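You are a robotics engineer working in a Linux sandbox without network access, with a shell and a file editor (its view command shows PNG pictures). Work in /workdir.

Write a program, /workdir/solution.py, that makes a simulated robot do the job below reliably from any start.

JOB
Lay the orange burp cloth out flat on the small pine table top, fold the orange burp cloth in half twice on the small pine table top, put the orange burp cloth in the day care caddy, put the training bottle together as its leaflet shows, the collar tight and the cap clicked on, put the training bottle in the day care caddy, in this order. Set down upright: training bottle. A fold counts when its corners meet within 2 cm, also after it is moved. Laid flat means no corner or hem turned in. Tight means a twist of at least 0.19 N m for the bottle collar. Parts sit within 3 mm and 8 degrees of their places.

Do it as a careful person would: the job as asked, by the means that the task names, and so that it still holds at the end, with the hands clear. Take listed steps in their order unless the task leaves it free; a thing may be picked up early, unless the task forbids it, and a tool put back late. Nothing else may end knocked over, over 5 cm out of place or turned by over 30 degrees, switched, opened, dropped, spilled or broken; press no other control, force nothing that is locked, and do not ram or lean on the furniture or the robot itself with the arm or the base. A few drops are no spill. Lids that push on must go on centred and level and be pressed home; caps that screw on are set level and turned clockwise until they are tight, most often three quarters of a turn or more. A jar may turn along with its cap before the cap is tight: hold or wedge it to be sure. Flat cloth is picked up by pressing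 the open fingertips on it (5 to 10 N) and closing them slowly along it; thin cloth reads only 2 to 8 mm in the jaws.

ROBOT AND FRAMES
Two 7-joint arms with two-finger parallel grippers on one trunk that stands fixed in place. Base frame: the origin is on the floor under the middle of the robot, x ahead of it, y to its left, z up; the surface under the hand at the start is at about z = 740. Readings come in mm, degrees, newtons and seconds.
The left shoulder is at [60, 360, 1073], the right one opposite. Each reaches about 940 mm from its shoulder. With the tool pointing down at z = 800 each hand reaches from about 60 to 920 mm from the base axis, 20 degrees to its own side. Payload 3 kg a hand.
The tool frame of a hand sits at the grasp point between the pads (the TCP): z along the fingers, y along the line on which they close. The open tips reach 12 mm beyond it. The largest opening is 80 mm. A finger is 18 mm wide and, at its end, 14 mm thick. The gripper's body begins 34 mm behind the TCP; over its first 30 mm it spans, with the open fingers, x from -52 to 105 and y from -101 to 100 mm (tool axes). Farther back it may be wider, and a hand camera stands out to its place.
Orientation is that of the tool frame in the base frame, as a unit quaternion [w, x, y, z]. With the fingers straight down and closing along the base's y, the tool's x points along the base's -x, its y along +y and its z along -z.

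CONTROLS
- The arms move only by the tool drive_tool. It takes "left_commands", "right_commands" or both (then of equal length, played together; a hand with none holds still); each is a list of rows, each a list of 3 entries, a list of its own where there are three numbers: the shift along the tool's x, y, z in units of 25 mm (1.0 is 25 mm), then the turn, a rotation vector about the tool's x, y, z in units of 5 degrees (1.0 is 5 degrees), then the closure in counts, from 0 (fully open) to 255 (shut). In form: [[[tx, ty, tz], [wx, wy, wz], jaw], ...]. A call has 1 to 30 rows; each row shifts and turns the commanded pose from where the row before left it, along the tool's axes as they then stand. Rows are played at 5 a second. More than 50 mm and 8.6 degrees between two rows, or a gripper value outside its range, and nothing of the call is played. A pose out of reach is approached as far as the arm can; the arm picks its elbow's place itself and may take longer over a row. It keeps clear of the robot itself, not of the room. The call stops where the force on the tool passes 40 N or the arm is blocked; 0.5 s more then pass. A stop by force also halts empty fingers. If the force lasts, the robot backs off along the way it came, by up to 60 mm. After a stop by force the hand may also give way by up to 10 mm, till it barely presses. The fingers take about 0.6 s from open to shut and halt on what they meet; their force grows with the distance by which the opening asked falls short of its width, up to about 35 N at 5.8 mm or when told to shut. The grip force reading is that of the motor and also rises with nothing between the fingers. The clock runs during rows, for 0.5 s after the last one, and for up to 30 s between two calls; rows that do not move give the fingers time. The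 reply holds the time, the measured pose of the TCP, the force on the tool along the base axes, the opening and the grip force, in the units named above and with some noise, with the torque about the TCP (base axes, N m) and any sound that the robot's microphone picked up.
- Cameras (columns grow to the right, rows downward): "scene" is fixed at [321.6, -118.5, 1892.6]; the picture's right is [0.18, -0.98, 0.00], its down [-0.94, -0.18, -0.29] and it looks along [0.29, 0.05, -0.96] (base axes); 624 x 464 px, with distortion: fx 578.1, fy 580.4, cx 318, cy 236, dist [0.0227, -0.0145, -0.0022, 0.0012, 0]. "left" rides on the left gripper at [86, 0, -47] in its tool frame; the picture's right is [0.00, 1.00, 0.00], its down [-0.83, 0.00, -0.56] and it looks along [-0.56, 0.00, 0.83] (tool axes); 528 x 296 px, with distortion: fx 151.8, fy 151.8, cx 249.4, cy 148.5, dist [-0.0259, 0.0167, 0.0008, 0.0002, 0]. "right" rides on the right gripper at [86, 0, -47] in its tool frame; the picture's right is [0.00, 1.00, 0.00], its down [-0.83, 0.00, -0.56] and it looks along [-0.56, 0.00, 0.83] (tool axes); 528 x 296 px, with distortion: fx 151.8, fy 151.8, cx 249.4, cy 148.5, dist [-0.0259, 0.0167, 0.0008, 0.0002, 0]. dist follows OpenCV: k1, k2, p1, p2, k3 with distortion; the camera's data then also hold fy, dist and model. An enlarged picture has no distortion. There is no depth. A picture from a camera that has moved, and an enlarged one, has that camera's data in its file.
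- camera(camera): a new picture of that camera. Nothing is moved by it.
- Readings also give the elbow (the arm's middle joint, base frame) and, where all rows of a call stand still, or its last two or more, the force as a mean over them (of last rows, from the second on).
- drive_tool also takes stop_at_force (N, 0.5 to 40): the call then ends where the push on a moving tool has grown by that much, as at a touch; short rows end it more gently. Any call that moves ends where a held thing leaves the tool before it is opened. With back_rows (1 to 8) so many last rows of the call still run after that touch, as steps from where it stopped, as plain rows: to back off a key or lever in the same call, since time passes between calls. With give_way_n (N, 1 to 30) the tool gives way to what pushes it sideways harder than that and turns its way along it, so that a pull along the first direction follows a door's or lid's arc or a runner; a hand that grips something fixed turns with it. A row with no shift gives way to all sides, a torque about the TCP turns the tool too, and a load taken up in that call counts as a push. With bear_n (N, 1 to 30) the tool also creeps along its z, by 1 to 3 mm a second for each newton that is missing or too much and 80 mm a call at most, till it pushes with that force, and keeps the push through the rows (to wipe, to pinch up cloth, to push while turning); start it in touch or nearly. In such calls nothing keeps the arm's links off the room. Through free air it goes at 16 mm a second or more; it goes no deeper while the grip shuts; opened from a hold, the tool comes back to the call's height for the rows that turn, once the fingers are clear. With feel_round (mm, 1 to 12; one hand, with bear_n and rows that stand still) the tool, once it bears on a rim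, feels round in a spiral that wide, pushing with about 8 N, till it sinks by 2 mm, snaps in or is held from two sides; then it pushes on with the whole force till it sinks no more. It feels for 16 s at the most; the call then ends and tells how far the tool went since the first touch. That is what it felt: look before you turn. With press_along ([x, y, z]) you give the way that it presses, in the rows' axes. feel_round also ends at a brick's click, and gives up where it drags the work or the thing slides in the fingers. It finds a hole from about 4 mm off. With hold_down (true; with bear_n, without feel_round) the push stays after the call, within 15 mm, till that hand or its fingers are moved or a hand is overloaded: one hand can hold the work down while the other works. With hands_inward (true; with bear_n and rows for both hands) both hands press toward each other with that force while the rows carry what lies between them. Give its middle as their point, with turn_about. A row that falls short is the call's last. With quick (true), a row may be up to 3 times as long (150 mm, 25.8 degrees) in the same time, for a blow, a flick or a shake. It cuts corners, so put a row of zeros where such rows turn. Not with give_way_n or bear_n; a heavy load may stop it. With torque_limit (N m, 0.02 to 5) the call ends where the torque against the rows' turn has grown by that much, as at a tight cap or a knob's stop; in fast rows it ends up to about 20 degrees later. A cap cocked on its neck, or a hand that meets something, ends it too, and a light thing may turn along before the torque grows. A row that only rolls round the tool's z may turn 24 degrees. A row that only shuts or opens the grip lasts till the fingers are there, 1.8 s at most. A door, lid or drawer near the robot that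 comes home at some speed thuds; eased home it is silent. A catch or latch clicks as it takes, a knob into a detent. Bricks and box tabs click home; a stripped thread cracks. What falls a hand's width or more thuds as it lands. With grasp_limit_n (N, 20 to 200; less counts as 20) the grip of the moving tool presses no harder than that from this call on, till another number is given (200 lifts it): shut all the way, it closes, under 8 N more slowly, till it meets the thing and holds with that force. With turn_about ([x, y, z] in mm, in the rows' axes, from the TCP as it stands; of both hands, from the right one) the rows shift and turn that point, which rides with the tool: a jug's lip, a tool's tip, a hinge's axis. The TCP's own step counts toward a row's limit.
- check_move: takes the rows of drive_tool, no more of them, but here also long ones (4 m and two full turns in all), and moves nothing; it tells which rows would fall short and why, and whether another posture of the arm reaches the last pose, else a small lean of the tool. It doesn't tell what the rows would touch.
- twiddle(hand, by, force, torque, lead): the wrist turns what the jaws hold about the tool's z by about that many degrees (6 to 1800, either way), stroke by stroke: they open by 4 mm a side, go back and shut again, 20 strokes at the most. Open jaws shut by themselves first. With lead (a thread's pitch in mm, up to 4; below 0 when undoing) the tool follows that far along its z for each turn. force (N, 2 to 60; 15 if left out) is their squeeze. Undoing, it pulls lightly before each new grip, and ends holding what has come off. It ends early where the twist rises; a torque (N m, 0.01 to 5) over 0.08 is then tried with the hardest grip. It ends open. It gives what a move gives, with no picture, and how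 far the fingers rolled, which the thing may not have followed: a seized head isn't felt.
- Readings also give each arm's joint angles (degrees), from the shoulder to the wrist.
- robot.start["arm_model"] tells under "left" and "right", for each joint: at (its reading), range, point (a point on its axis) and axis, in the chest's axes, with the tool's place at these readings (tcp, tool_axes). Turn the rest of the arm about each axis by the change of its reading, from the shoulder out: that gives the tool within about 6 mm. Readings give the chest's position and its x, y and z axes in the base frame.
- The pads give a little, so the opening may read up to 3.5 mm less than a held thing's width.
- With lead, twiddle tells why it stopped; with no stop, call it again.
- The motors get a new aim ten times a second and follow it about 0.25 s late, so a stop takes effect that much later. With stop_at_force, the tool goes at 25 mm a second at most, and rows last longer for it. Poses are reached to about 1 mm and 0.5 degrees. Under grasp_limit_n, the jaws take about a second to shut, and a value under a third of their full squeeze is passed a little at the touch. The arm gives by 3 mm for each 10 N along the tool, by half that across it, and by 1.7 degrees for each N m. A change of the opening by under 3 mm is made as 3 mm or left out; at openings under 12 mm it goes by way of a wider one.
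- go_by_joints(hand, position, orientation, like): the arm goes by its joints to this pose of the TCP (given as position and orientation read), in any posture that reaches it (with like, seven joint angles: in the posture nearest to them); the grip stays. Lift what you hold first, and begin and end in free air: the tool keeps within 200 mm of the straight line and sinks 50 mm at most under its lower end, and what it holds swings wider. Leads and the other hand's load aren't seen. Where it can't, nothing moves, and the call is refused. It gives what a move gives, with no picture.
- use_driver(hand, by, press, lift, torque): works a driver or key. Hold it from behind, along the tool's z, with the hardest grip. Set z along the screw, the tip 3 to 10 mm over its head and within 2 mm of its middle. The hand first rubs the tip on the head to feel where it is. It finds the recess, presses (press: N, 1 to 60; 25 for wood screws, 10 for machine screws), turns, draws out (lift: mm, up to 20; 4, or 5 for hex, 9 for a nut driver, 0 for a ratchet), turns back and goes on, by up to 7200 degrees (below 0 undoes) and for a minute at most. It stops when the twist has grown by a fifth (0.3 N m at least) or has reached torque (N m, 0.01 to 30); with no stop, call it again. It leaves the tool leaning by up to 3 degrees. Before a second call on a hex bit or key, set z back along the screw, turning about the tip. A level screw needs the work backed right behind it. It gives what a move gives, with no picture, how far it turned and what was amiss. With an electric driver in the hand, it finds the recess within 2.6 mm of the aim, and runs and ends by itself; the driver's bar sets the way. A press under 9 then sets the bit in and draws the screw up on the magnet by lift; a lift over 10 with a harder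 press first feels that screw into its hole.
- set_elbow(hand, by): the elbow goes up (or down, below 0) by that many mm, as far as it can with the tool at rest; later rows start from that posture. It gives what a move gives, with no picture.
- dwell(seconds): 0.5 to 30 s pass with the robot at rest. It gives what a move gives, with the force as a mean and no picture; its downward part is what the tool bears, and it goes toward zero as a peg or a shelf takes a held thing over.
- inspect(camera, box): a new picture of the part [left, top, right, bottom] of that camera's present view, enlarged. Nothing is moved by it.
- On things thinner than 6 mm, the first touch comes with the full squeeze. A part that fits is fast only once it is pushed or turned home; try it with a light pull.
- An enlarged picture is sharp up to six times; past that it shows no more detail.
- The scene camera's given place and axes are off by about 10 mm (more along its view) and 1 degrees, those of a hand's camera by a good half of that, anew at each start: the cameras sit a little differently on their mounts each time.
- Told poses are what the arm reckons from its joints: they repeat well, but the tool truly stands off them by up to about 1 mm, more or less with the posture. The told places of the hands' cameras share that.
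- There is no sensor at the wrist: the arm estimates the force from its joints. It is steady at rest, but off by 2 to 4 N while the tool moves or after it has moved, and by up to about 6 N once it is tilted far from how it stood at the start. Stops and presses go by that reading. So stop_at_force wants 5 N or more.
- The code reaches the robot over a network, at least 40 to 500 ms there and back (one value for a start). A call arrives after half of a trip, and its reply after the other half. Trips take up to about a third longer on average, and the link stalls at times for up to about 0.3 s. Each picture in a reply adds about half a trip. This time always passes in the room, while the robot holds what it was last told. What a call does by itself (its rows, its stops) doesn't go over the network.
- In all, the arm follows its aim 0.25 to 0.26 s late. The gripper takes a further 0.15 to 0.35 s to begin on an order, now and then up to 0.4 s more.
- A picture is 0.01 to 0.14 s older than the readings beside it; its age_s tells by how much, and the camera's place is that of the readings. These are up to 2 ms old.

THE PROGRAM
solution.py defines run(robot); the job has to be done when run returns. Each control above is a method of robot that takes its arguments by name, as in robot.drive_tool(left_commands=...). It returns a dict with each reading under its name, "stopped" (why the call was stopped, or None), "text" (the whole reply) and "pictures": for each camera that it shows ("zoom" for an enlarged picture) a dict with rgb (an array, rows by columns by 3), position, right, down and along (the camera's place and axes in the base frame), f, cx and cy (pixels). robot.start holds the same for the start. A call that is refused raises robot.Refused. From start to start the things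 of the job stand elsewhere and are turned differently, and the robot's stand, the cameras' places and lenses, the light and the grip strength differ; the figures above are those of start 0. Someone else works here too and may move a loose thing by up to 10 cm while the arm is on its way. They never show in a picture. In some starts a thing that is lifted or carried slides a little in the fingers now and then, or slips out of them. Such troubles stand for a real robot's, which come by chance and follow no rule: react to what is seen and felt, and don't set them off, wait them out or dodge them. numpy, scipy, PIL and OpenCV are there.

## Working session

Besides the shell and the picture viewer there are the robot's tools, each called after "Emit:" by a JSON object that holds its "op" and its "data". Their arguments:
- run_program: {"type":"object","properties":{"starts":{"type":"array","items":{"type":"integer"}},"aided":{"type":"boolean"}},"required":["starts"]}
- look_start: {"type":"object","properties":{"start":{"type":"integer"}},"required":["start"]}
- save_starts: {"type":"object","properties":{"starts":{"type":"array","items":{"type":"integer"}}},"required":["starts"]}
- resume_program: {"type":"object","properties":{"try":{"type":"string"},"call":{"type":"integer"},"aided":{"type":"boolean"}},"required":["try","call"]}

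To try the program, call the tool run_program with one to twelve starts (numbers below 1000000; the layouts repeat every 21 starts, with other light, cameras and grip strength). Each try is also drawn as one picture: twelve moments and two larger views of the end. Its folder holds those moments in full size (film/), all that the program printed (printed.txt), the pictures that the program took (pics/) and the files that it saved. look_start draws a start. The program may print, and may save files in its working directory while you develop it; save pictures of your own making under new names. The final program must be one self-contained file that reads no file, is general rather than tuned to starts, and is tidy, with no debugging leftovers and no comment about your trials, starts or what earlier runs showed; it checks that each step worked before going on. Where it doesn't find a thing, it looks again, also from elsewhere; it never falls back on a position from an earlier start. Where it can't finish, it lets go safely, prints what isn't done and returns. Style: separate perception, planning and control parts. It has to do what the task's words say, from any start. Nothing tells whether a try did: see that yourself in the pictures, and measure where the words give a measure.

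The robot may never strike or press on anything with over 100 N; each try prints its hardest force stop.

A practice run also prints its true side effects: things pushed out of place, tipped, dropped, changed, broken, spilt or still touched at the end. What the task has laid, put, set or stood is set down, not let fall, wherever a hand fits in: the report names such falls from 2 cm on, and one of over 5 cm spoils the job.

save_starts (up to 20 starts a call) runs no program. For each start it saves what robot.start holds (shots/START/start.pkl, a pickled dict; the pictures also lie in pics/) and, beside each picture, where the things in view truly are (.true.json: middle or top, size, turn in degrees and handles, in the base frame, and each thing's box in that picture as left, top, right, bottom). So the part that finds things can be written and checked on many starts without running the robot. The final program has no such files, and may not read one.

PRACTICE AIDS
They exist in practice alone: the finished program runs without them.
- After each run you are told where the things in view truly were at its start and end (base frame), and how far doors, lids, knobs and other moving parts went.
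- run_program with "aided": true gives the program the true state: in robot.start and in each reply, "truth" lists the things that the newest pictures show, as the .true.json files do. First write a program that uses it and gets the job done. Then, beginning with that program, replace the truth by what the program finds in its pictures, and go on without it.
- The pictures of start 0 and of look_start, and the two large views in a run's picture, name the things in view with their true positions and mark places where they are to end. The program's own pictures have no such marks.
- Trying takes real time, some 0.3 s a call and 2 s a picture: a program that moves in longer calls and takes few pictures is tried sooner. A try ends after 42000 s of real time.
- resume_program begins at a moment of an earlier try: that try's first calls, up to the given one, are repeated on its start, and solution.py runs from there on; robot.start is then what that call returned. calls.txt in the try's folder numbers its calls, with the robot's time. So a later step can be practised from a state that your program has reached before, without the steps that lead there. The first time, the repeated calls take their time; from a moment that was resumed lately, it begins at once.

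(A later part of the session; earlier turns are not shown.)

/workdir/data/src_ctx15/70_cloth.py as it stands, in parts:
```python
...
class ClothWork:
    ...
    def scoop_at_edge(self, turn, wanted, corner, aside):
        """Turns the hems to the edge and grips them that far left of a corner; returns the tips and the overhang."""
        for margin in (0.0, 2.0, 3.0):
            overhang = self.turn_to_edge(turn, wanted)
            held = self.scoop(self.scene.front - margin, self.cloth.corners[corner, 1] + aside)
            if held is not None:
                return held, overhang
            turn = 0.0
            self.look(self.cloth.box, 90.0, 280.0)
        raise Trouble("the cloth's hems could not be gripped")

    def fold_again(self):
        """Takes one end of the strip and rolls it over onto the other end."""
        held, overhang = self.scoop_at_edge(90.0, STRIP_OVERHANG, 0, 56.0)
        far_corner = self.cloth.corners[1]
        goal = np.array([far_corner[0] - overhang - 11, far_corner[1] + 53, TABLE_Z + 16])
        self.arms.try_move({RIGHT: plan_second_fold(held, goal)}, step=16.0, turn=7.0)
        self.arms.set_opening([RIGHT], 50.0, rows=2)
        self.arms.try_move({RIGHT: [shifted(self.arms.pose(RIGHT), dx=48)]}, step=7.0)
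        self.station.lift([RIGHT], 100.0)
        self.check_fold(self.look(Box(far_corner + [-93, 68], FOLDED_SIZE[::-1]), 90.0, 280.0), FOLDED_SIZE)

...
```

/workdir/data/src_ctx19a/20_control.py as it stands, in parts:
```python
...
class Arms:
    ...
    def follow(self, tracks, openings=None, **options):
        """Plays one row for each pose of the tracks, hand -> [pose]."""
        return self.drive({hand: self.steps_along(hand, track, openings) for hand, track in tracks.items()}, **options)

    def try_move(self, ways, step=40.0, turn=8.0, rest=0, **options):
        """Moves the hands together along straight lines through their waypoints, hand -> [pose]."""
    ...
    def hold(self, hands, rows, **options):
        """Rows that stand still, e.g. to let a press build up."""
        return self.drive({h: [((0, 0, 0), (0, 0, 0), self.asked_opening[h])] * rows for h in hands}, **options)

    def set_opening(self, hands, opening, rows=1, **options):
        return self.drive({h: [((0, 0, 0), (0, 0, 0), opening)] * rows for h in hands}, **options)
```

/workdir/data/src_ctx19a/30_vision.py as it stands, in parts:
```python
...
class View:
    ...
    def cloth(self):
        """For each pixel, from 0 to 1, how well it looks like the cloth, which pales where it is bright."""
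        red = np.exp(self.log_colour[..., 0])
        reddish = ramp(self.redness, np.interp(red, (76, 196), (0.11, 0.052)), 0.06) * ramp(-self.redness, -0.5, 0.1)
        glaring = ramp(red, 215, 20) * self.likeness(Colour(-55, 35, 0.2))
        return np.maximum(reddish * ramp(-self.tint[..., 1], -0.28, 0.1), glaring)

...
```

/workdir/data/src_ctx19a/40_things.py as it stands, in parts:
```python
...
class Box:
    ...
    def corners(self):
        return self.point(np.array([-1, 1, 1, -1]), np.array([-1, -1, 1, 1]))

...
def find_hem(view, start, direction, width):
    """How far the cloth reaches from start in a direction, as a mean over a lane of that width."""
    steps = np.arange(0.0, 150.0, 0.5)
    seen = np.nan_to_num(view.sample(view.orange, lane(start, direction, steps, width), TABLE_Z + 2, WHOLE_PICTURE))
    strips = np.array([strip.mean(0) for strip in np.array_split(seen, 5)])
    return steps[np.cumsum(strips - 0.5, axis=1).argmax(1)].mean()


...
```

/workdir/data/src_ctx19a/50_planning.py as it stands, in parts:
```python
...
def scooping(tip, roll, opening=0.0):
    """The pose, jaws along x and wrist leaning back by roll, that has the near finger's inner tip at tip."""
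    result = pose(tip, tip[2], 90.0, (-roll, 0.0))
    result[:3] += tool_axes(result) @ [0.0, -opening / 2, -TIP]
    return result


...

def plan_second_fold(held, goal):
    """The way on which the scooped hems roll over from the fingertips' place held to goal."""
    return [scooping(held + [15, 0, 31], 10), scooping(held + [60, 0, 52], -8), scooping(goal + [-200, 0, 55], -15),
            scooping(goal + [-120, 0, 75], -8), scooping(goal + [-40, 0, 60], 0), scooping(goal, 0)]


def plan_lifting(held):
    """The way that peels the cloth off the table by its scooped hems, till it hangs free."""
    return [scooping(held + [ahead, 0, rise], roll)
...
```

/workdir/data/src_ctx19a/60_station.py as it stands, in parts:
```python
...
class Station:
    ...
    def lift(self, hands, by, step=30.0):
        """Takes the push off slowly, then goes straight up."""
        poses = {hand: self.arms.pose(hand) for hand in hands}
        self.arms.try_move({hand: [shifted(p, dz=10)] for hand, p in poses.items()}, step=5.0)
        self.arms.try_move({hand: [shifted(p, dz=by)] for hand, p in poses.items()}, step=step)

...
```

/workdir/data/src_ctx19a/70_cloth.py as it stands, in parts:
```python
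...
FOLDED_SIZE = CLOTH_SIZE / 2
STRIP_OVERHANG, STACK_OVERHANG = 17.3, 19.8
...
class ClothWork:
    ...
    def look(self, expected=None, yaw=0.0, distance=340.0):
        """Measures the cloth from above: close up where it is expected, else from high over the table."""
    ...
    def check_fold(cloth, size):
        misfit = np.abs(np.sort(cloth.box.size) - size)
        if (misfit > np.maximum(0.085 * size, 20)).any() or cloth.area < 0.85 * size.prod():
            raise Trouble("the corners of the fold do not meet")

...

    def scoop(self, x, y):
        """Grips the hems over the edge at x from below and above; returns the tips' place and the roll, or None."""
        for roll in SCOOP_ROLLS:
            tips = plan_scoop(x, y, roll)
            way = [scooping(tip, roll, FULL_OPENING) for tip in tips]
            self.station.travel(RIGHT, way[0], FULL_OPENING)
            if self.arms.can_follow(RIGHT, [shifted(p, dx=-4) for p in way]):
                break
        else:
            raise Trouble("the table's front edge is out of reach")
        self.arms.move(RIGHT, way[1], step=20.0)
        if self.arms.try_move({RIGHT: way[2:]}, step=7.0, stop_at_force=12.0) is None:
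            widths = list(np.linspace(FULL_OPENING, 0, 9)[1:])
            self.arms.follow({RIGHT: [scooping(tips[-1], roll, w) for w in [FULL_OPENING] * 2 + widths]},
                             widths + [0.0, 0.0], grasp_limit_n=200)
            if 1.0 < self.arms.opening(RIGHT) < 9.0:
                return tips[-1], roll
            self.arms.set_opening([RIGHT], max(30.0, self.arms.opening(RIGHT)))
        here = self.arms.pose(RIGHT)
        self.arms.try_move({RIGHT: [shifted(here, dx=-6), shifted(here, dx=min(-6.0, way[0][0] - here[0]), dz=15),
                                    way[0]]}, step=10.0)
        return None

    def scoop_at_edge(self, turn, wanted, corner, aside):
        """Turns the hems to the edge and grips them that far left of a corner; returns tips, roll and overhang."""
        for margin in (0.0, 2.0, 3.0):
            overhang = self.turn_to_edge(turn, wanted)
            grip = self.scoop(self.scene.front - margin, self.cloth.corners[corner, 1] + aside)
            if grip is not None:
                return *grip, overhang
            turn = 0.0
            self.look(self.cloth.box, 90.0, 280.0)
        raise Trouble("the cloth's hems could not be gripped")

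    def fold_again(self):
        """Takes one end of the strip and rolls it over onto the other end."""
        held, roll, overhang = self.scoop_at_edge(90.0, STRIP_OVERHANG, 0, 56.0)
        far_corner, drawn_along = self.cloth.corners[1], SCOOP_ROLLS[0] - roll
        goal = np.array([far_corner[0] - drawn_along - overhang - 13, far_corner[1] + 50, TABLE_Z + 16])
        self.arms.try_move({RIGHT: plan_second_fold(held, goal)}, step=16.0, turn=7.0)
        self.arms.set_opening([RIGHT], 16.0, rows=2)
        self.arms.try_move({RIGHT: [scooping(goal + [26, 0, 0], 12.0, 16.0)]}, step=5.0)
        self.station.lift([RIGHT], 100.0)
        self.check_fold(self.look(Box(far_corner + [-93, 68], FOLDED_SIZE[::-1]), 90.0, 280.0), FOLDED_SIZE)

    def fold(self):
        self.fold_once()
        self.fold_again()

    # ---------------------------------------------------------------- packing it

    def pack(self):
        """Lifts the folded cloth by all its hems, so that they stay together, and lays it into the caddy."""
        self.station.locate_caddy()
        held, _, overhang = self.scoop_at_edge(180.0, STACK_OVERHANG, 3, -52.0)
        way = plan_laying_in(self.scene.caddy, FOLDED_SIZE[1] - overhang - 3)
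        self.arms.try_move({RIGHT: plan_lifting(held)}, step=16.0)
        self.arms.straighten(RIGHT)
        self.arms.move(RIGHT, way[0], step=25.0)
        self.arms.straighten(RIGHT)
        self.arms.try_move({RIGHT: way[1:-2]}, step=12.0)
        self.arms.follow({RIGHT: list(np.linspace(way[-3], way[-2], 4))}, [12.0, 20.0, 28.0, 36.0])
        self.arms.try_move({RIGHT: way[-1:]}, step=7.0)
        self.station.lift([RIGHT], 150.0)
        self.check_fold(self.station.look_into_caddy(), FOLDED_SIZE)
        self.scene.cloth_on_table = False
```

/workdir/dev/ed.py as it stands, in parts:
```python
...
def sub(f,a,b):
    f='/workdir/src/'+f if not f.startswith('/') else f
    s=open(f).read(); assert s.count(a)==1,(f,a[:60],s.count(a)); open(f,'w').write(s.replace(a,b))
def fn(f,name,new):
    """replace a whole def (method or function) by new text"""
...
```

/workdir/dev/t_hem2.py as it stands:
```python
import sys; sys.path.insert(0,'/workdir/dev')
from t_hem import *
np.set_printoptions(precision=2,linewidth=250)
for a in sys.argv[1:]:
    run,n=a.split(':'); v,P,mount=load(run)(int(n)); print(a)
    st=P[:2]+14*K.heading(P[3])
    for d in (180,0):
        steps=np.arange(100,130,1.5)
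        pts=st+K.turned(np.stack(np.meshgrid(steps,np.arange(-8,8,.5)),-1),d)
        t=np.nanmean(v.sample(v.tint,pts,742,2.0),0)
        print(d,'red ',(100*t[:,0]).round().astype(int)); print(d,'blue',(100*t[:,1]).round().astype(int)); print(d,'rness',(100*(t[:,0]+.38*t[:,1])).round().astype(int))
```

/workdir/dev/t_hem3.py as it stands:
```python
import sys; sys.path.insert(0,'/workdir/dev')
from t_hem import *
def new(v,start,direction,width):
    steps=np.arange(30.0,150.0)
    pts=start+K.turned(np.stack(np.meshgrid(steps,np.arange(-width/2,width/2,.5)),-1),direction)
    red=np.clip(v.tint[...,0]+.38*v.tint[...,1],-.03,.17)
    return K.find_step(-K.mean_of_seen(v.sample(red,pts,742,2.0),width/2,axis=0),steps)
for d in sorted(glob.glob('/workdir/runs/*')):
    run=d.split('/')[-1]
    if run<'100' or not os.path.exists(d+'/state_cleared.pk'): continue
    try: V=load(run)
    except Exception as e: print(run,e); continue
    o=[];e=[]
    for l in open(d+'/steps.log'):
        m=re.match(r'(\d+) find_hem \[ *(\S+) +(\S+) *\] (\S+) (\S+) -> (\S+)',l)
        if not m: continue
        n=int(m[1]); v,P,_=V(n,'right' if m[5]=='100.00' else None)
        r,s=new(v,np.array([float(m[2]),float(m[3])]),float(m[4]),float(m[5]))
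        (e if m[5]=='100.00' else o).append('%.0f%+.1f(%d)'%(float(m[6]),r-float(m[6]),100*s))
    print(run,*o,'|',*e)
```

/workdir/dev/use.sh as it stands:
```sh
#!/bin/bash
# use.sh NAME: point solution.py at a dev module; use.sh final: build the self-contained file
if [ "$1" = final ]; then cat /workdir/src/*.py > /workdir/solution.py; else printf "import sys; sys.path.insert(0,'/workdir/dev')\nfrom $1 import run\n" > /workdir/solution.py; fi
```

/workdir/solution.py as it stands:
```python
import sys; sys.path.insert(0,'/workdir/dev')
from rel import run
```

```bash
cd /workdir/dev; cat > /tmp/e.py <<'EOF'
from ed import *
fn('50_planning.py','plan_second_fold','''
def plan_second_fold(held, goal):
    """The way on which the scooped hems roll over from the fingertips' place held to goal, in two parts."""
    rising = [scooping(held + [15, 0, 31], 10), scooping(held + [60, 0, 52], -8)]
    rolling = [scooping(goal + [ahead, 0, up], roll)
               for ahead, up, roll in ((-200, 55, -15), (-120, 75, -8), (-80, 68, -4), (-40, 60, 0), (0, 0, 0))]
    return rising + rolling[:3], rolling[3:]
''')
fn('70_cloth.py','fold_again','''
    def fold_again(self):
        """Takes one end of the strip and rolls it over onto the other end.

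        What the closing jaws draw in brings the far end nearer and lengthens the hems that they hold.
        """
        held, overhang = self.scoop_at_edge(90.0, STRIP_OVERHANG, 0, 56.0)
        far_corner = self.cloth.corners[1]
        goal = np.array([far_corner[0] - overhang - 6, far_corner[1] + 50, TABLE_Z + 16])
        self.arms.try_move({RIGHT: plan_second_fold(held, goal)[0]}, step=16.0, turn=7.0)
        view = self.eyes.look(RIGHT, far_corner + [-15, 14], 50.0)
        drawn = np.clip(60 - find_hem(view, far_corner + [-60, 14], 0.0, 20.0), 0, 30)
        goal[0] -= 2 * drawn
        self.arms.try_move({RIGHT: plan_second_fold(held, goal)[1]}, step=16.0, turn=7.0)
        self.arms.set_opening([RIGHT], 16 + drawn, rows=2)
        self.arms.try_move({RIGHT: [scooping(goal + [24 + drawn, 0, 0], 12.0, 16 + drawn)]}, step=5.0)
        self.station.lift([RIGHT], 100.0)
        self.check_fold(self.look(Box(far_corner + [-93, 68], FOLDED_SIZE[::-1]), 90.0, 280.0), FOLDED_SIZE)
''')
sub('70_cloth.py',"returns the tips' place and the roll, or None.","returns the tips' place, or None.")
sub('70_cloth.py',"return tips[-1], roll","return tips[-1]")
sub('70_cloth.py',"grips them that far left of a corner; returns tips, roll and overhang.","grips them that far left of a corner; returns where, and the overhang.")
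sub('70_cloth.py',"""            grip = self.scoop(self.scene.front - margin, self.cloth.corners[corner, 1] + aside)
            if grip is not None:
                return *grip, overhang""","""            held = self.scoop(self.scene.front - margin, self.cloth.corners[corner, 1] + aside)
            if held is not None:
                return held, overhang""")
sub('70_cloth.py',"held, _, overhang =","held, overhang =")
EOF
PYTHONPATH=. python /tmp/e.py; cd ..; awk 'length>120' src/*.py; : > dev/results.txt
grep -n " scoop " runs/168_*/steps.log | awk -F'[: ]' '{print $1,$3}' | sed 's/runs.168_start//; s/.steps.log//' | tr '\n' ';'
python dev/q.py x x "
held=goal.copy(); far=np.array([606.5,-124.]); overhang=17.; drawn=22.
goal=np.array([far[0]-overhang-6,far[1]+50,TABLE_Z+16])
a.try_move({RIGHT:plan_second_fold(held,goal)[0]},step=16.,turn=7.); pic()
goal[0]-=2*drawn
a.try_move({RIGHT:plan_second_fold(held,goal)[1]},step=16.,turn=7.); pic()
a.set_opening([RIGHT],16+drawn,rows=2); pic()
a.try_move({RIGHT:[scooping(goal+[24+drawn,0,0],12.0,16+drawn)]},step=5.0); pic()
st.lift([RIGHT],100.0); pic()
"
```

```text
291 260;291 326;292 218;292 299;293 184;293 246;294 220;294 283;295 261;295 305;296 231;296 293;297 253;297 298;298 253;298 296;299 211;299 260;300 252;300 298;304 249;304 298;305 234;305 283;
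```

Emit:
{"op": "resume_program", "data": {"try": "174_start347", "call": 204, "aided": true}}

```text
start 347: the program ran to its end; ended at 337 s after 11 calls; force stops 0; side effects: none; picture: runs/181_start347/film.png
truly, at the start (base frame, mm): orange burp cloth middle [462.0, -102.0, 751.0], its own corners [[378.0, -211.0, 741.0], [620.0, -252.0, 746.0], [548.0, 9.0, 741.0], [304.0, 48.0, 742.0]], 61% lying open; small pine table top top [610.0, -82.0, 740.0], turned 90.0 degrees; day caddy top [470.0, -395.0, 744.0], turned -90.0 degrees; training bottle middle [324.0, 375.0, 789.0], turned -84.0 degrees; name band middle [615.0, 84.0, 749.0], turned -51.0 degrees; handle ring middle [320.0, 225.0, 757.0], turned 69.0 degrees; air vent middle [414.0, 267.0, 751.0], turned 94.0 degrees; bottle nipple middle [486.0, 169.0, 758.0], turned -80.0 degrees; bottle collar middle [490.0, 271.0, 752.0], turned 68.0 degrees; travel cap middle [630.0, 255.0, 761.0], turned -151.0 degrees; bottle leaflet middle [813.0, -128.0, 873.0], turned -88.0 degrees; chocolate chip blondie middle [510.0, 483.0, 754.0], turned -93.0 degrees; day care caddy middle [470.0, -395.0, 770.0], turned -90.0 degrees; lemon bar middle [400.0, 483.0, 754.0], turned -89.0 degrees; small baking sheet middle [455.0, 520.0, 746.0], turned -90.0 degrees; raspberry bar middle [510.0, 558.0, 754.0], turned -91.0 degrees
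truly, at the end (base frame, mm): orange burp cloth middle [501.0, -67.0, 743.0], its own corners [[582.0, -129.0, 742.0], [585.0, -127.0, 741.0], [593.0, -125.0, 744.0], [601.0, -132.0, 742.0]], 27% lying open; small pine table top top [610.0, -82.0, 740.0], turned 90.0 degrees; day caddy top [470.0, -395.0, 744.0], turned -90.0 degrees; training bottle middle [324.0, 375.0, 789.0], turned -84.0 degrees; name band middle [735.0, 240.0, 749.0], turned -145.0 degrees; handle ring middle [320.0, 225.0, 757.0], turned 69.0 degrees; air vent middle [414.0, 267.0, 751.0], turned 94.0 degrees; bottle nipple middle [486.0, 169.0, 758.0], turned -80.0 degrees; bottle collar middle [490.0, 271.0, 752.0], turned 68.0 degrees; travel cap middle [630.0, 255.0, 761.0], turned -151.0 degrees; bottle leaflet middle [813.0, -128.0, 873.0], turned -88.0 degrees; lemon bar middle [400.0, 483.0, 754.0], turned -89.0 degrees; day care caddy middle [470.0, -395.0, 770.0], turned -90.0 degrees; chocolate chip blondie middle [510.0, 483.0, 754.0], turned -93.0 degrees; small baking sheet middle [455.0, 520.0, 746.0], turned -90.0 degrees; fudge brownie middle [400.0, 558.0, 754.0], turned -87.0 degrees
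```

```bash
cd /workdir; cat dev/results.txt | cut -c1-400
```

```text
181 1 [504.2 -73.8 833.5] 2.70 TRUE [[582,-129,741],[585,-127,741],[471,-97,830],[473,-90,849]] top 854 0.24 gaps [4, 20, 160]
181 2 [540.  -74.3 768.6] 2.90 TRUE [[582,-129,741],[585,-127,741],[509,-100,760],[508,-93,783]] top 790 0.24 gaps [4, 24, 94]
181 3 [539.9 -74.5 767.8] 37.80 TRUE [[582,-129,741],[585,-127,741],[530,-123,745],[531,-135,749]] top 784 0.24 gaps [4, 13, 55]
181 4 [601.4 -73.8 771.5] 37.80 TRUE [[582,-129,741],[585,-127,741],[592,-123,750],[601,-131,743]] top 783 0.25 gaps [4, 14, 19]
181 5 [600.7 -73.9 871.8] 37.80 TRUE [[582,-129,742],[585,-127,741],[593,-125,744],[601,-132,742]] top 763 0.27 gaps [4, 11, 19]
```

View /workdir/view/a.png

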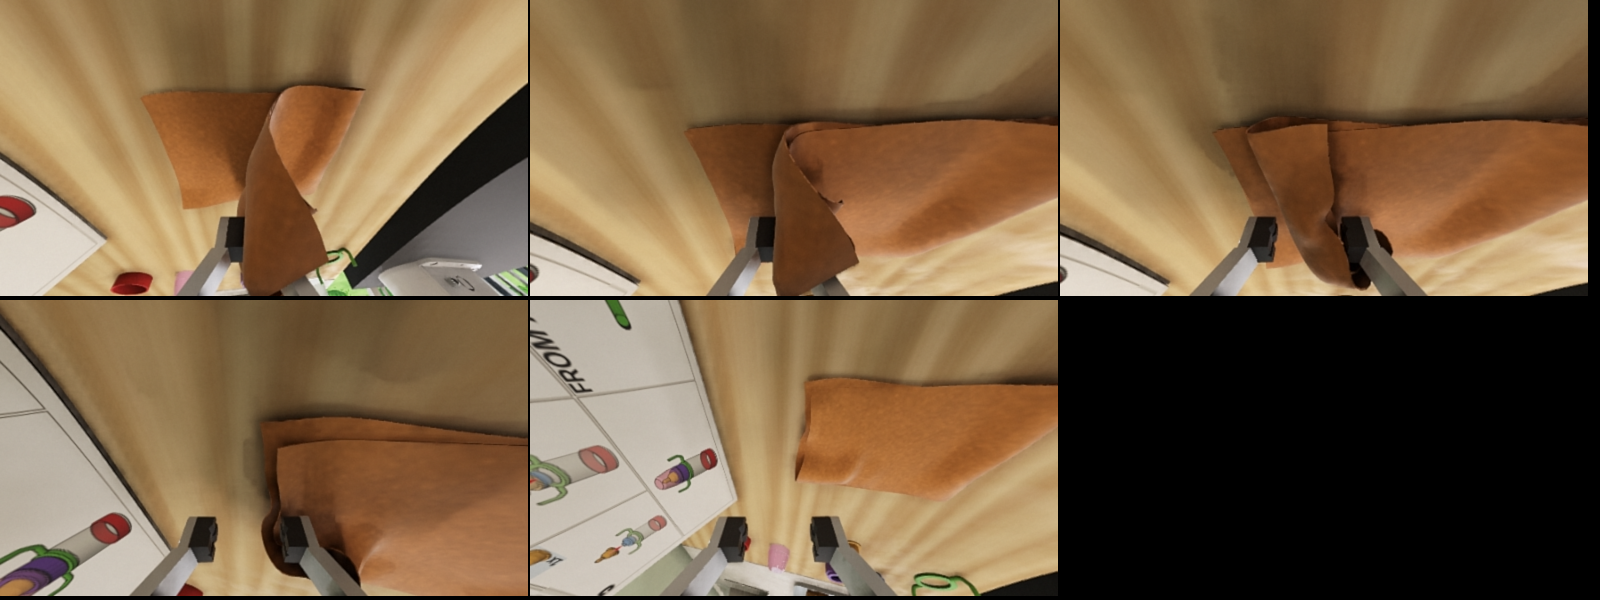

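```bash
cd /workdir/dev; cat > /tmp/e.py <<'EOF'
from ed import *
sub('70_cloth.py',"""            widths = list(np.linspace(FULL_OPENING, 0, 9)[1:])
            self.arms.follow({RIGHT: [scooping(tips[-1], roll, w) for w in [FULL_OPENING] * 2 + widths]},
                             widths + [0.0, 0.0], grasp_limit_n=200)
""","""            self.work_far_finger(tips[-1], roll, 0.0)
""")
sub('70_cloth.py',"""    def scoop(self, x, y):
""","""    def work_far_finger(self, tip, roll, opening):
        \"\"\"Opens or shuts the right hand while its near fingertip stays at tip; the jaws are told two rows ahead.\"\"\"
        start = self.arms.asked_opening[RIGHT]
        widths = list(np.linspace(start, opening, 1 + int(np.ceil(abs(opening - start) / 10)))[1:])
        self.arms.follow({RIGHT: [scooping(tip, roll, width) for width in [start] * 2 + widths]},
                         widths + [opening] * 2, grasp_limit_n=200)

    def scoop(self, x, y):
""")
sub('70_cloth.py',"""        self.arms.set_opening([RIGHT], 16 + drawn, rows=2)
""","""        self.work_far_finger(goal, 0.0, 16 + drawn)
""")
EOF
PYTHONPATH=. python /tmp/e.py; cd ..; awk 'length>120' src/*.py; : > dev/results.txt
python dev/q.py x x "
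held=goal.copy(); far=np.array([606.5,-124.]); overhang=17.; drawn=22.; c=ClothWork(st)
goal=np.array([far[0]-overhang-6,far[1]+50,TABLE_Z+16])
a.try_move({RIGHT:plan_second_fold(held,goal)[0]},step=16.,turn=7.)
goal[0]-=2*drawn
a.try_move({RIGHT:plan_second_fold(held,goal)[1]},step=16.,turn=7.)
c.work_far_finger(goal,0.0,16+drawn); pic()
a.try_move({RIGHT:[scooping(goal+[24+drawn,0,0],12.0,16+drawn)]},step=5.0); pic()
st.lift([RIGHT],100.0); pic()
"
```

```text
(no output)
```

Emit:
{"op": "resume_program", "data": {"try": "174_start347", "call": 204, "aided": true}}

```text
start 347: the program ran to its end; ended at 336 s after 9 calls; force stops 0; side effects: none; picture: runs/182_start347/film.png
truly, at the start (base frame, mm): orange burp cloth middle [462.0, -102.0, 751.0], its own corners [[378.0, -211.0, 741.0], [620.0, -252.0, 746.0], [548.0, 9.0, 741.0], [304.0, 48.0, 742.0]], 61% lying open; small pine table top top [610.0, -82.0, 740.0], turned 90.0 degrees; day caddy top [470.0, -395.0, 744.0], turned -90.0 degrees; training bottle middle [324.0, 375.0, 789.0], turned -84.0 degrees; name band middle [615.0, 84.0, 749.0], turned -51.0 degrees; handle ring middle [320.0, 225.0, 757.0], turned 69.0 degrees; air vent middle [414.0, 267.0, 751.0], turned 94.0 degrees; bottle nipple middle [486.0, 169.0, 758.0], turned -80.0 degrees; bottle collar middle [490.0, 271.0, 752.0], turned 68.0 degrees; travel cap middle [630.0, 255.0, 761.0], turned -151.0 degrees; bottle leaflet middle [813.0, -128.0, 873.0], turned -88.0 degrees; chocolate chip blondie middle [510.0, 483.0, 754.0], turned -93.0 degrees; day care caddy middle [470.0, -395.0, 770.0], turned -90.0 degrees; lemon bar middle [400.0, 483.0, 754.0], turned -89.0 degrees; small baking sheet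 middle [455.0, 520.0, 746.0], turned -90.0 degrees; raspberry bar middle [510.0, 558.0, 754.0], turned -91.0 degrees
truly, at the end (base frame, mm): orange burp cloth middle [501.0, -67.0, 743.0], its own corners [[582.0, -129.0, 742.0], [585.0, -127.0, 741.0], [592.0, -123.0, 744.0], [601.0, -132.0, 742.0]], 27% lying open; small pine table top top [610.0, -82.0, 740.0], turned 90.0 degrees; day caddy top [470.0, -395.0, 744.0], turned -90.0 degrees; training bottle middle [324.0, 375.0, 789.0], turned -84.0 degrees; name band middle [735.0, 240.0, 749.0], turned -145.0 degrees; handle ring middle [320.0, 225.0, 757.0], turned 69.0 degrees; air vent middle [414.0, 267.0, 751.0], turned 94.0 degrees; bottle nipple middle [486.0, 169.0, 758.0], turned -80.0 degrees; bottle collar middle [490.0, 271.0, 752.0], turned 68.0 degrees; travel cap middle [630.0, 255.0, 761.0], turned -151.0 degrees; bottle leaflet middle [813.0, -128.0, 873.0], turned -88.0 degrees; lemon bar middle [400.0, 483.0, 754.0], turned -89.0 degrees; day care caddy middle [470.0, -395.0, 770.0], turned -90.0 degrees; chocolate chip blondie middle [510.0, 483.0, 754.0], turned -93.0 degrees; small baking sheet middle [455.0, 520.0, 746.0], turned -90.0 degrees; fudge brownie middle [400.0, 558.0, 754.0], turned -87.0 degrees
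```

```bash
cd /workdir; cat dev/results.txt | cut -c1-400
```

```text
182 1 [559.1 -74.1 767.7] 37.80 TRUE [[582,-129,741],[585,-127,741],[555,-123,769],[576,-135,772]] top 782 0.24 gaps [4, 24, 41]
182 2 [601.  -73.9 771.8] 37.80 TRUE [[582,-129,742],[585,-127,741],[592,-123,744],[601,-132,742]] top 768 0.27 gaps [4, 13, 19]
182 3 [601.1 -74.2 871.1] 37.80 TRUE [[582,-129,742],[585,-127,741],[592,-123,744],[601,-132,742]] top 768 0.27 gaps [4, 13, 19]
```

View /workdir/view/a.png

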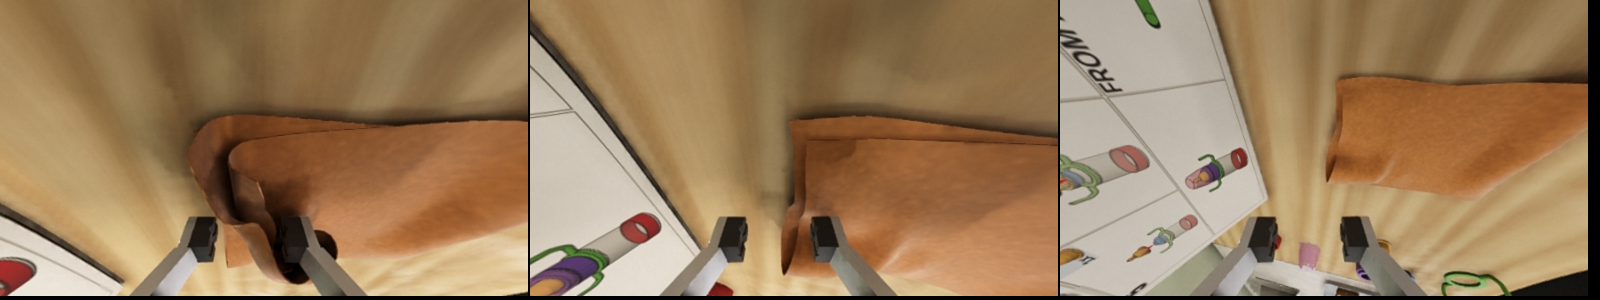

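```bash
cd /workdir/dev; cat > /tmp/e.py <<'EOF'
from ed import *
fn('50_planning.py','plan_second_fold','''
def plan_second_fold(held, goal):
    """The way on which the scooped hems roll over from the fingertips' place held to goal: its rise and its descent."""
    return ([scooping(held + [15, 0, 31], 10), scooping(held + [60, 0, 52], -8),
             scooping(goal + [-200, 0, 55], -15), scooping(goal + [-120, 0, 75], -8)],
            [scooping(goal + [-40, 0, 60], 0), scooping(goal, 0)])
''')
EOF
PYTHONPATH=. python /tmp/e.py; cd ..; awk 'length>120' src/*.py; : > dev/results.txt
python dev/q.py x x "
held=goal.copy(); far=np.array([606.5,-124.]); overhang=17.; drawn=22.; c=ClothWork(st)
goal=np.array([far[0]-overhang-6,far[1]+50,TABLE_Z+16])
a.try_move({RIGHT:plan_second_fold(held,goal)[0]},step=16.,turn=7.); pic()
goal[0]-=2*drawn
a.try_move({RIGHT:plan_second_fold(held,goal)[1]},step=16.,turn=7.)
c.work_far_finger(goal,0.0,16+drawn); pic()
a.try_move({RIGHT:[scooping(goal+[24+drawn,0,0],12.0,16+drawn)]},step=5.0)
st.lift([RIGHT],100.0); pic()
"
```

```text
(no output)
```

Emit:
{"op": "resume_program", "data": {"try": "174_start347", "call": 204, "aided": true}}

```text
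start 347: the program ran to its end; ended at 336 s after 9 calls; force stops 0; side effects: none; picture: runs/183_start347/film.png
truly, at the start (base frame, mm): orange burp cloth middle [462.0, -102.0, 751.0], its own corners [[378.0, -211.0, 741.0], [620.0, -252.0, 746.0], [548.0, 9.0, 741.0], [304.0, 48.0, 742.0]], 61% lying open; small pine table top top [610.0, -82.0, 740.0], turned 90.0 degrees; day caddy top [470.0, -395.0, 744.0], turned -90.0 degrees; training bottle middle [324.0, 375.0, 789.0], turned -84.0 degrees; name band middle [615.0, 84.0, 749.0], turned -51.0 degrees; handle ring middle [320.0, 225.0, 757.0], turned 69.0 degrees; air vent middle [414.0, 267.0, 751.0], turned 94.0 degrees; bottle nipple middle [486.0, 169.0, 758.0], turned -80.0 degrees; bottle collar middle [490.0, 271.0, 752.0], turned 68.0 degrees; travel cap middle [630.0, 255.0, 761.0], turned -151.0 degrees; bottle leaflet middle [813.0, -128.0, 873.0], turned -88.0 degrees; chocolate chip blondie middle [510.0, 483.0, 754.0], turned -93.0 degrees; day care caddy middle [470.0, -395.0, 770.0], turned -90.0 degrees; lemon bar middle [400.0, 483.0, 754.0], turned -89.0 degrees; small baking sheet middle [455.0, 520.0, 746.0], turned -90.0 degrees; raspberry bar middle [510.0, 558.0, 754.0], turned -91.0 degrees
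truly, at the end (base frame, mm): orange burp cloth middle [497.0, -66.0, 743.0], its own corners [[582.0, -129.0, 741.0], [585.0, -127.0, 741.0], [582.0, -122.0, 755.0], [594.0, -128.0, 743.0]], 26% lying open; small pine table top top [610.0, -82.0, 740.0], turned 90.0 degrees; day caddy top [470.0, -395.0, 744.0], turned -90.0 degrees; training bottle middle [324.0, 375.0, 789.0], turned -84.0 degrees; name band middle [735.0, 240.0, 749.0], turned -145.0 degrees; handle ring middle [320.0, 225.0, 757.0], turned 69.0 degrees; air vent middle [414.0, 267.0, 751.0], turned 94.0 degrees; bottle nipple middle [486.0, 169.0, 758.0], turned -80.0 degrees; bottle collar middle [490.0, 271.0, 752.0], turned 68.0 degrees; travel cap middle [630.0, 255.0, 761.0], turned -151.0 degrees; bottle leaflet middle [813.0, -128.0, 873.0], turned -88.0 degrees; lemon bar middle [400.0, 483.0, 754.0], turned -89.0 degrees; day care caddy middle [470.0, -395.0, 770.0], turned -90.0 degrees; chocolate chip blondie middle [510.0, 483.0, 754.0], turned -93.0 degrees; small baking sheet middle [455.0, 520.0, 746.0], turned -90.0 degrees; fudge brownie middle [400.0, 558.0, 754.0], turned -87.0 degrees
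```

```bash
cd /workdir; cat dev/results.txt | cut -c1-400; dev/use.sh peek; : > dev/results.txt
```

```text
183 1 [465.6 -74.4 840.8] 2.70 TRUE [[582,-129,741],[585,-127,741],[431,-96,841],[435,-90,858]] top 862 0.26 gaps [4, 18, 194]
183 2 [558.3 -74.4 767.9] 38.00 TRUE [[582,-129,741],[585,-127,741],[568,-119,768],[589,-127,761]] top 768 0.25 gaps [4, 24, 33]
183 3 [601.3 -74.5 871.7] 38.00 TRUE [[582,-129,741],[585,-127,741],[582,-122,755],[594,-128,743]] top 760 0.26 gaps [4, 18, 18]
```

Emit:
{"op": "resume_program", "data": {"try": "174_start351", "call": 204, "aided": true}}

```text
start 351: the program ran to its end; ended at 394 s after 4 calls; force stops 0; side effects: burp cloth is still touched; picture: runs/184_start351/film.png
truly, at the start (base frame, mm): orange burp cloth middle [606.0, -102.0, 751.0], its own corners [[505.0, -196.0, 741.0], [737.0, -275.0, 746.0], [709.0, -6.0, 741.0], [475.0, 71.0, 742.0]], 59% lying open; small pine table top top [760.0, -82.0, 740.0], turned 90.0 degrees; day caddy top [620.0, -395.0, 744.0], turned -90.0 degrees; training bottle middle [621.0, 231.0, 789.0], turned 8.0 degrees; name band middle [774.0, 111.0, 749.0], turned 20.0 degrees; handle ring middle [487.0, 285.0, 757.0], turned -90.0 degrees; air vent middle [473.0, 146.0, 751.0], turned 128.0 degrees; bottle nipple middle [608.0, 148.0, 758.0], turned 151.0 degrees; bottle collar middle [636.0, 323.0, 752.0], turned -114.0 degrees; travel cap middle [807.0, 231.0, 761.0], turned -62.0 degrees; day care caddy middle [620.0, -395.0, 770.0], turned -90.0 degrees; lemon bar middle [550.0, 483.0, 754.0], turned -89.0 degrees; chocolate chip blondie middle [660.0, 483.0, 754.0], turned -93.0 degrees; small baking sheet middle [605.0, 520.0,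 746.0], turned -90.0 degrees
truly, at the end (base frame, mm): orange burp cloth middle [570.0, -64.0, 743.0], its own corners [[453.0, -251.0, 741.0], [686.0, -256.0, 741.0], [684.0, 123.0, 741.0], [444.0, 120.0, 741.0]], 87% lying open; small pine table top top [760.0, -82.0, 740.0], turned 90.0 degrees; training bottle middle [734.0, 301.0, 789.0], turned 6.0 degrees; name band middle [774.0, 111.0, 749.0], turned 20.0 degrees; handle ring middle [487.0, 285.0, 757.0], turned -90.0 degrees; air vent middle [454.0, 171.0, 751.0], turned 130.0 degrees; bottle nipple middle [604.0, 170.0, 758.0], turned 153.0 degrees; bottle collar middle [636.0, 323.0, 752.0], turned -114.0 degrees; travel cap middle [807.0, 231.0, 761.0], turned -62.0 degrees; day care caddy middle [620.0, -395.0, 770.0], turned -90.0 degrees; lemon bar middle [550.0, 483.0, 754.0], turned -89.0 degrees; chocolate chip blondie middle [660.0, 483.0, 754.0], turned -93.0 degrees; bottle leaflet middle [960.0, -11.0, 873.0], turned -90.0 degrees; small baking sheet middle [605.0, 520.0, 746.0], turned -90.0 degrees
```

```bash
cd /workdir; cat dev/results.txt | cut -c1-500; tail -22 runs/174_start343/calls.txt | tr '\n' ';'; python - <<'EOF'
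from PIL import Image
W=Image.new('RGB',(1600,680)); W.paste(Image.open('view/peek_184.png'),(0,0))
for i,f in enumerate(('603','611','629')): W.paste(Image.open('runs/174_start343/pics/%s_zoom.png'%f),(530*i,340))
W.save('view/a.png')
EOF
```

```text
184 {'stopped': 'stopped in row 3 (left hand): the held thing left the tool; the commanded pose is now the measured one', 'left_position': [563.4, 106.7, 757.4], 'left_force': [0.0, 0.7, -2.1], 'left_width': 2.0, 'left_grasp_force': 39.8, 'right_position': [566.2, -232.6, 761.0], 'right_force': [2.2, -0.3, 0.6], 'right_width': 2.0, 'right_grasp_force': 39.7}
184 TRUE [[453,-251,741],[686,-256,741],[684,123,741],[444,120,741]] top 762 0.87 gaps [233, 240, 447]
558 952.4 s drive_tool;559 953.6 s drive_tool;560 954.8 s drive_tool;561 958.8 s drive_tool;562 959.8 s drive_tool;563 961.5 s drive_tool;564 963.3 s drive_tool;565 965.0 s drive_tool;566 966.8 s drive_tool;567 967.9 s drive_tool;568 969.1 s drive_tool;569 970.0 s drive_tool;570 971.0 s drive_tool;571 971.2 s inspect;572 972.5 s drive_tool;573 973.5 s drive_tool;574 976.6 s drive_tool;575 977.9 s drive_tool;576 979.1 s drive_tool;577 980.0 s drive_tool;578 981.0 s drive_tool;579 982.0 s drive_tool;
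```

View /workdir/view/a.png

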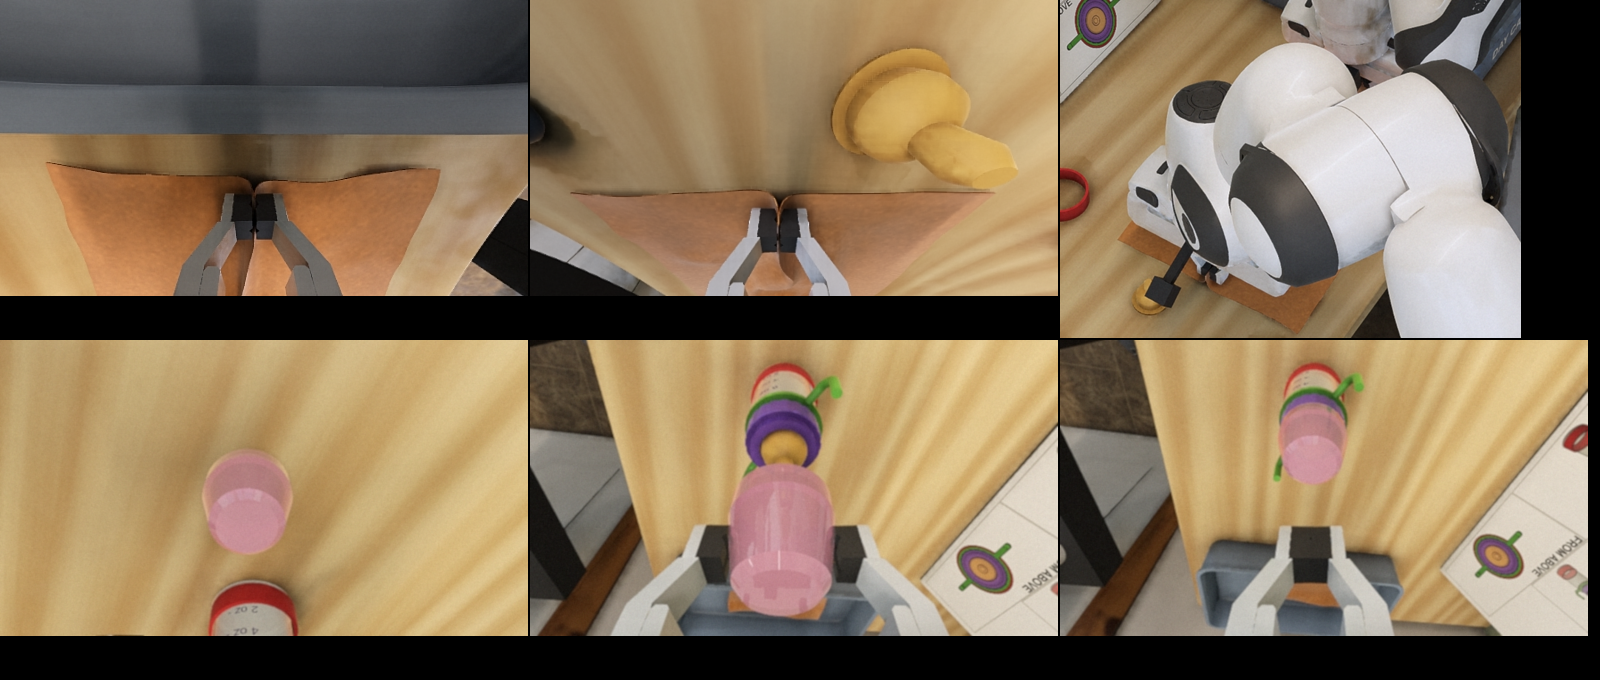

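```bash
cd /workdir; head -30 dev/t_hem9.py; grep -n "def find_upright" -B32 -A 26 src/40_things.py; grep -n "def marks" -A 12 src/50_planning.py; grep -n "def likeness" -A 14 src/30_vision.py; grep -n "^CAP\b\|^CAP =" -A 2 src/*.py
```

```text
from t_hem4 import *; import collections
R=pickle.load(open('/workdir/data/hems.pk','rb')); O=collections.defaultdict(list)
for f,c,fr in R:
    d=f.split('/pics')[0]; F=files(d); g=F[F.index(f)-1]
    v=View(load(f),*c); y=v.centre[1]; e=find_front_edge(v,Box(np.array([fr+360,-80.]),TABLE_SIZE),y); o=find_hem(v,np.array([e+60,y]),180.,100.)-60
    cl=find_cloth(View(load(g),*c),np.array([fr+170,y]),np.array([260,125.]),{})
    if cl is None: continue
    ol=cl.outline; far=ol[(ol[:,0]>cl.box.centre[0])&(abs(ol[:,1]-cl.box.centre[1])<50),0].mean()
    O[d[14:],cl.box.size.max()>260].append((o,far-e,cl.corners[1:3,0].mean()-e,cl.box.size.max()))
pickle.dump(dict(O),open('/workdir/data/over.pk','wb'))
for (d,strip),a in O.items():
    if strip: a=np.array(a); print(d[:3],d[-3:],'L%.0f'%(a[0,0]+a[0,1]),' '.join('%.0f/%.0f'%(r[0],a[0,0]+a[0,1]-r[1]) for r in a),end=' | ')
S=np.array([(r[0],a[0][0]+a[0][1]-r[1]) for (d,s),a in O.items() if not s for r in a[1:]]); print('\nstack',np.percentile(S[:,1]-S[:,0],[0,10,50,90,100]))
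144-    return np.concatenate(points), np.concatenate([np.tile(s[0], (len(p), 1)) for s, p in zip(spans, points)])
145-
146-
147-def find_caddy(views, table):
148-    images = [view.likeness(CADDY) for view in views]
149-    grid = Grid(table.low, table.high, 5.0)
150-    filled = ndimage.uniform_filter(np.nan_to_num(top_view(views, images, grid, CADDY_RIM_Z)), CADDY_SIZE // 5,
151-                                    mode="constant")
152-    start = Box(grid.best(np.where(grid.xy[..., 1] < table.centre[1] - 100, filled, 0))[0], CADDY_SIZE)
153-    outline = sides(((0, 1), -0.8, 0.8), ((0, -1), -0.8, 0.8), ((1, 0), -0.7, 0.7), ((-1, 0), -0.7, 0.7))
154-    return fit_box(views, images, start, outline, CADDY_RIM_Z, 56.0, 24.0)
155-
156-
157-def find_leaflet(views, table):
158-    """The footprint of the standing leaflet, from its lower front edge."""
159-    start = Box(table.centre + [200.0, 0.0], LEAFLET_SIZE)
160-    outline = sides(((-1, 0), -0.98, 0.98), ((0, 1), -0.95, -0.8), ((0, -1), -0.95, -0.8))
161-    return fit_box(views, [view.likeness(PAPER) for view in views], start, outline, TABLE_Z, 160.0, 21.0)
162-
163-
164-def outline_match(view, image, part, places, base_z, margin, lowest=BEYOND_FINGERS):
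165-    """How well image draws the outline of a part that stands at base_z, for each of its places (..., 2)."""
166-    radii, heights = np.array(part.profile, float).T
167-    drop = view.centre[2] - base_z
168-    gains = drop / np.maximum(drop - heights, 1.0)
169-    normals = heading(np.arange(0.0, 360.0, 15.0)).T
170-    offsets = places - view.centre[:2]
171-    outermost = (gains * ((offsets @ normals.T)[..., None] + radii)).argmax(-1)
172-    rim = view.centre[:2] + gains[outermost, None] * (offsets[..., None, :] + radii[outermost, None] * normals)
173-    return edge_contrast(view, image, rim, normals, base_z, margin, lowest)
174-
175-
176:def find_upright(views, marks, low, high, lowest=BEYOND_FINGERS, allowed=None):
177-    """The axis of a stack of (part, base height) at an allowed place between low and high, and how well it fits."""
178-    layers = [(view, view.likeness(part.colour), part, z) for view in views for part, z in marks]
179-    grid = Grid(low, high, 4.0)
180-    for margin in (4.0, 1.5):
181-        middle = grid.xy.mean((0, 1))
182-        scores = [outline_match(view, blurred(view, image, middle, z, 0.6 * margin), part, grid.xy, z, margin, lowest)
183-                  for view, image, part, z in layers]
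184-        scores = mean_of_seen(np.array(scores), (len(layers) + 1) // 2, axis=0)
185-        place, score = grid.best(np.where(allowed(grid.xy), scores, np.nan) if allowed else scores)
186-        grid = Grid.around(place, 5.0, 0.25)
187-    return place, np.nan_to_num(score)
188-
189-
190-def find_handles(views, place, base_z=TABLE_Z):
191-    """The direction of the ring's handles, as a bearing."""
192-    angles, scores = np.arange(0.0, 180.0, 2.0), []
193-    for view in views:
194-        image = blurred(view, view.likeness(RING.colour), place, base_z, 1.5)
195-        scores += [view.sample(image, place + radius * heading(angles).T, base_z + height)
196-                   for radius, height in ((36, 4), (-36, 4), (42, 6), (-42, 6))]
197-    return angles[np.nan_to_num(scores).sum(0).argmax()]
198-
199-
200-@dataclass
201-class Lie:
202-    """How a part rests: the middle of its foot, and the tilt of its axis from upright toward a bearing."""
142:    def marks(self, part):
143-        """The parts, with their base heights, by which a thing that stands on the table is best seen."""
144-        on_it = self.fitted if part in (BOTTLE, WHOLE) else ()
145-        return [(mark, SEAT_Z[mark]) for mark in (BAND, RING) if mark in on_it] or [(part, TABLE_Z)]
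146-
147-    def ring_z(self, part):
148-        """The height of the handle ring if it is, or is on, that part."""
149-        return dict(self.marks(part)).get(RING)
150-
151-    @property
152-    def front(self):
153-        return self.table.low[0]
154-
62:    def likeness(self, colour):
63-        """For each pixel, from 0 to 1, how well it has that colour."""
64-        strength = np.linalg.norm(self.tint, axis=2)
65-        off_hue = np.abs(wrap(np.degrees(np.arctan2(self.tint[..., 1], self.tint[..., 0])) - colour.hue))
66-        return (ramp(strength, colour.weakest, colour.weakest) * ramp(-strength, -colour.strongest, 0.15)
67-                * ramp(-off_hue, -colour.spread, 15.0))
68-
69-    @cached_property
70-    def wooden(self):
71-        """For each pixel, from 0 to 1, how well it looks like the pine top."""
72-        tinted = ramp(-np.linalg.norm(self.tint, axis=2), -0.16, 0.1)
73-        light = self.log_colour[..., 1]
74-        usual = np.percentile(light[tinted >= min(0.5, tinted.max())], 70)
75-        return tinted * ramp(light, usual - 0.4, 0.5)
76-
src/40_things.py:33:CAP = Part("cap", Colour(66, 25, 0.22, 0.82), ((25.5, 0), (25.5, 12), (17, 43)), 27, 43)
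src/40_things.py-34-PARTS = (BOTTLE, BAND, RING, VENT, NIPPLE, COLLAR, CAP)
src/40_things.py-35-SEAT_Z = {BAND: 744.0, RING: 818.0, VENT: 828.0, NIPPLE: 840.0, COLLAR: 825.5, CAP: 844.0}
```

```bash
cd /workdir; head -22 dev/t_hem4.py | cut -c1-260; grep -n "def load\|def files\|def calib" -A 6 dev/t_hem3.py dev/t_hem2.py dev/t_hem.py | cut -c1-240 | head -40; grep -n "def edge_contrast" -A 8 src/*.py; nproc
```

```text
from devlib import *; import cv2
K=build(); globals().update({k:v for k,v in K.__dict__.items() if not k.startswith('__')})
def load(f):
    j=json.load(open(f[:-4]+'.json')); j['rgb']=cv2.imread(f)[...,::-1]
    A=np.array([j['right'],j['down'],j['along']]); j['pose']=np.r_[np.array(j['position'])+TCP_IN_CAMERA@A,0,0,0]; return j
def files(d): return sorted(glob.glob(d+'/pics/*.png'),key=lambda f:int(os.path.basename(f).split('_')[0]))[3:]
def cal(d):
    P=[load(f) for f in files(d) if f.endswith('right.png')][:4]; w=find_wood_tint(P); return find_mount_error(P,w),w
if __name__=='__main__':
    d='/workdir/runs/172_start318'; c=cal(d); print(c); ims=[]
    for n in (271,290,310,329,349,368,387,406):
        v=View(load(d+'/pics/%d_zoom.png'%n),*c); t=Box(np.array([710.,-133]),TABLE_SIZE); y=v.centre[1]
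        fr=find_front_edge(v,t,y); print(n,fr,find_hem(v,np.array([fr+60,y]),180.,100.)-60)
        ims.append(np.hstack([v.rgb[...,::-1],np.dstack([v.cloth*255]*3)]))
    cv2.imwrite('/workdir/view/a.png',np.vstack(ims[1:3]))
dev/t_hem.py:7:def load(run):
dev/t_hem.py-8-    d='/workdir/runs/'+run; calls=[l.split() for l in open(d+'/calls.log') if not l.startswith('#')]
dev/t_hem.py-9-    ns=[int(c[0]) for c in calls if c[2] in('camera','inspect')]
dev/t_hem.py-10-    files=sorted(f for f in glob.glob(d+'/pics/*.png') if not os.path.basename(f).startswith('000'))
dev/t_hem.py-11-    M=dict(zip(ns,files)); cal=pickle.load(open(d+'/state_cleared.pk','rb'))['cal']; mv=[]
dev/t_hem.py-12-    f=open(d+'/moves.pk','rb')
dev/t_hem.py-13-    try:
src/40_things.py:84:def edge_contrast(view, image, points, normals, z, margin, lowest=BEYOND_FINGERS):
src/40_things.py-85-    """The mean drop of image across an outline of points (..., n, 2) with outward normals."""
src/40_things.py-86-    contrast = (view.sample(image, points - margin * normals, z, lowest)
src/40_things.py-87-                - view.sample(image, points + margin * normals, z, lowest))
src/40_things.py-88-    return mean_of_seen(contrast, 0.6 * points.shape[-2])
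src/40_things.py-89-
src/40_things.py-90-
src/40_things.py-91-def find_step(profile, positions):
src/40_things.py-92-    """Where a profile rises most steeply, and by how much."""
2
```

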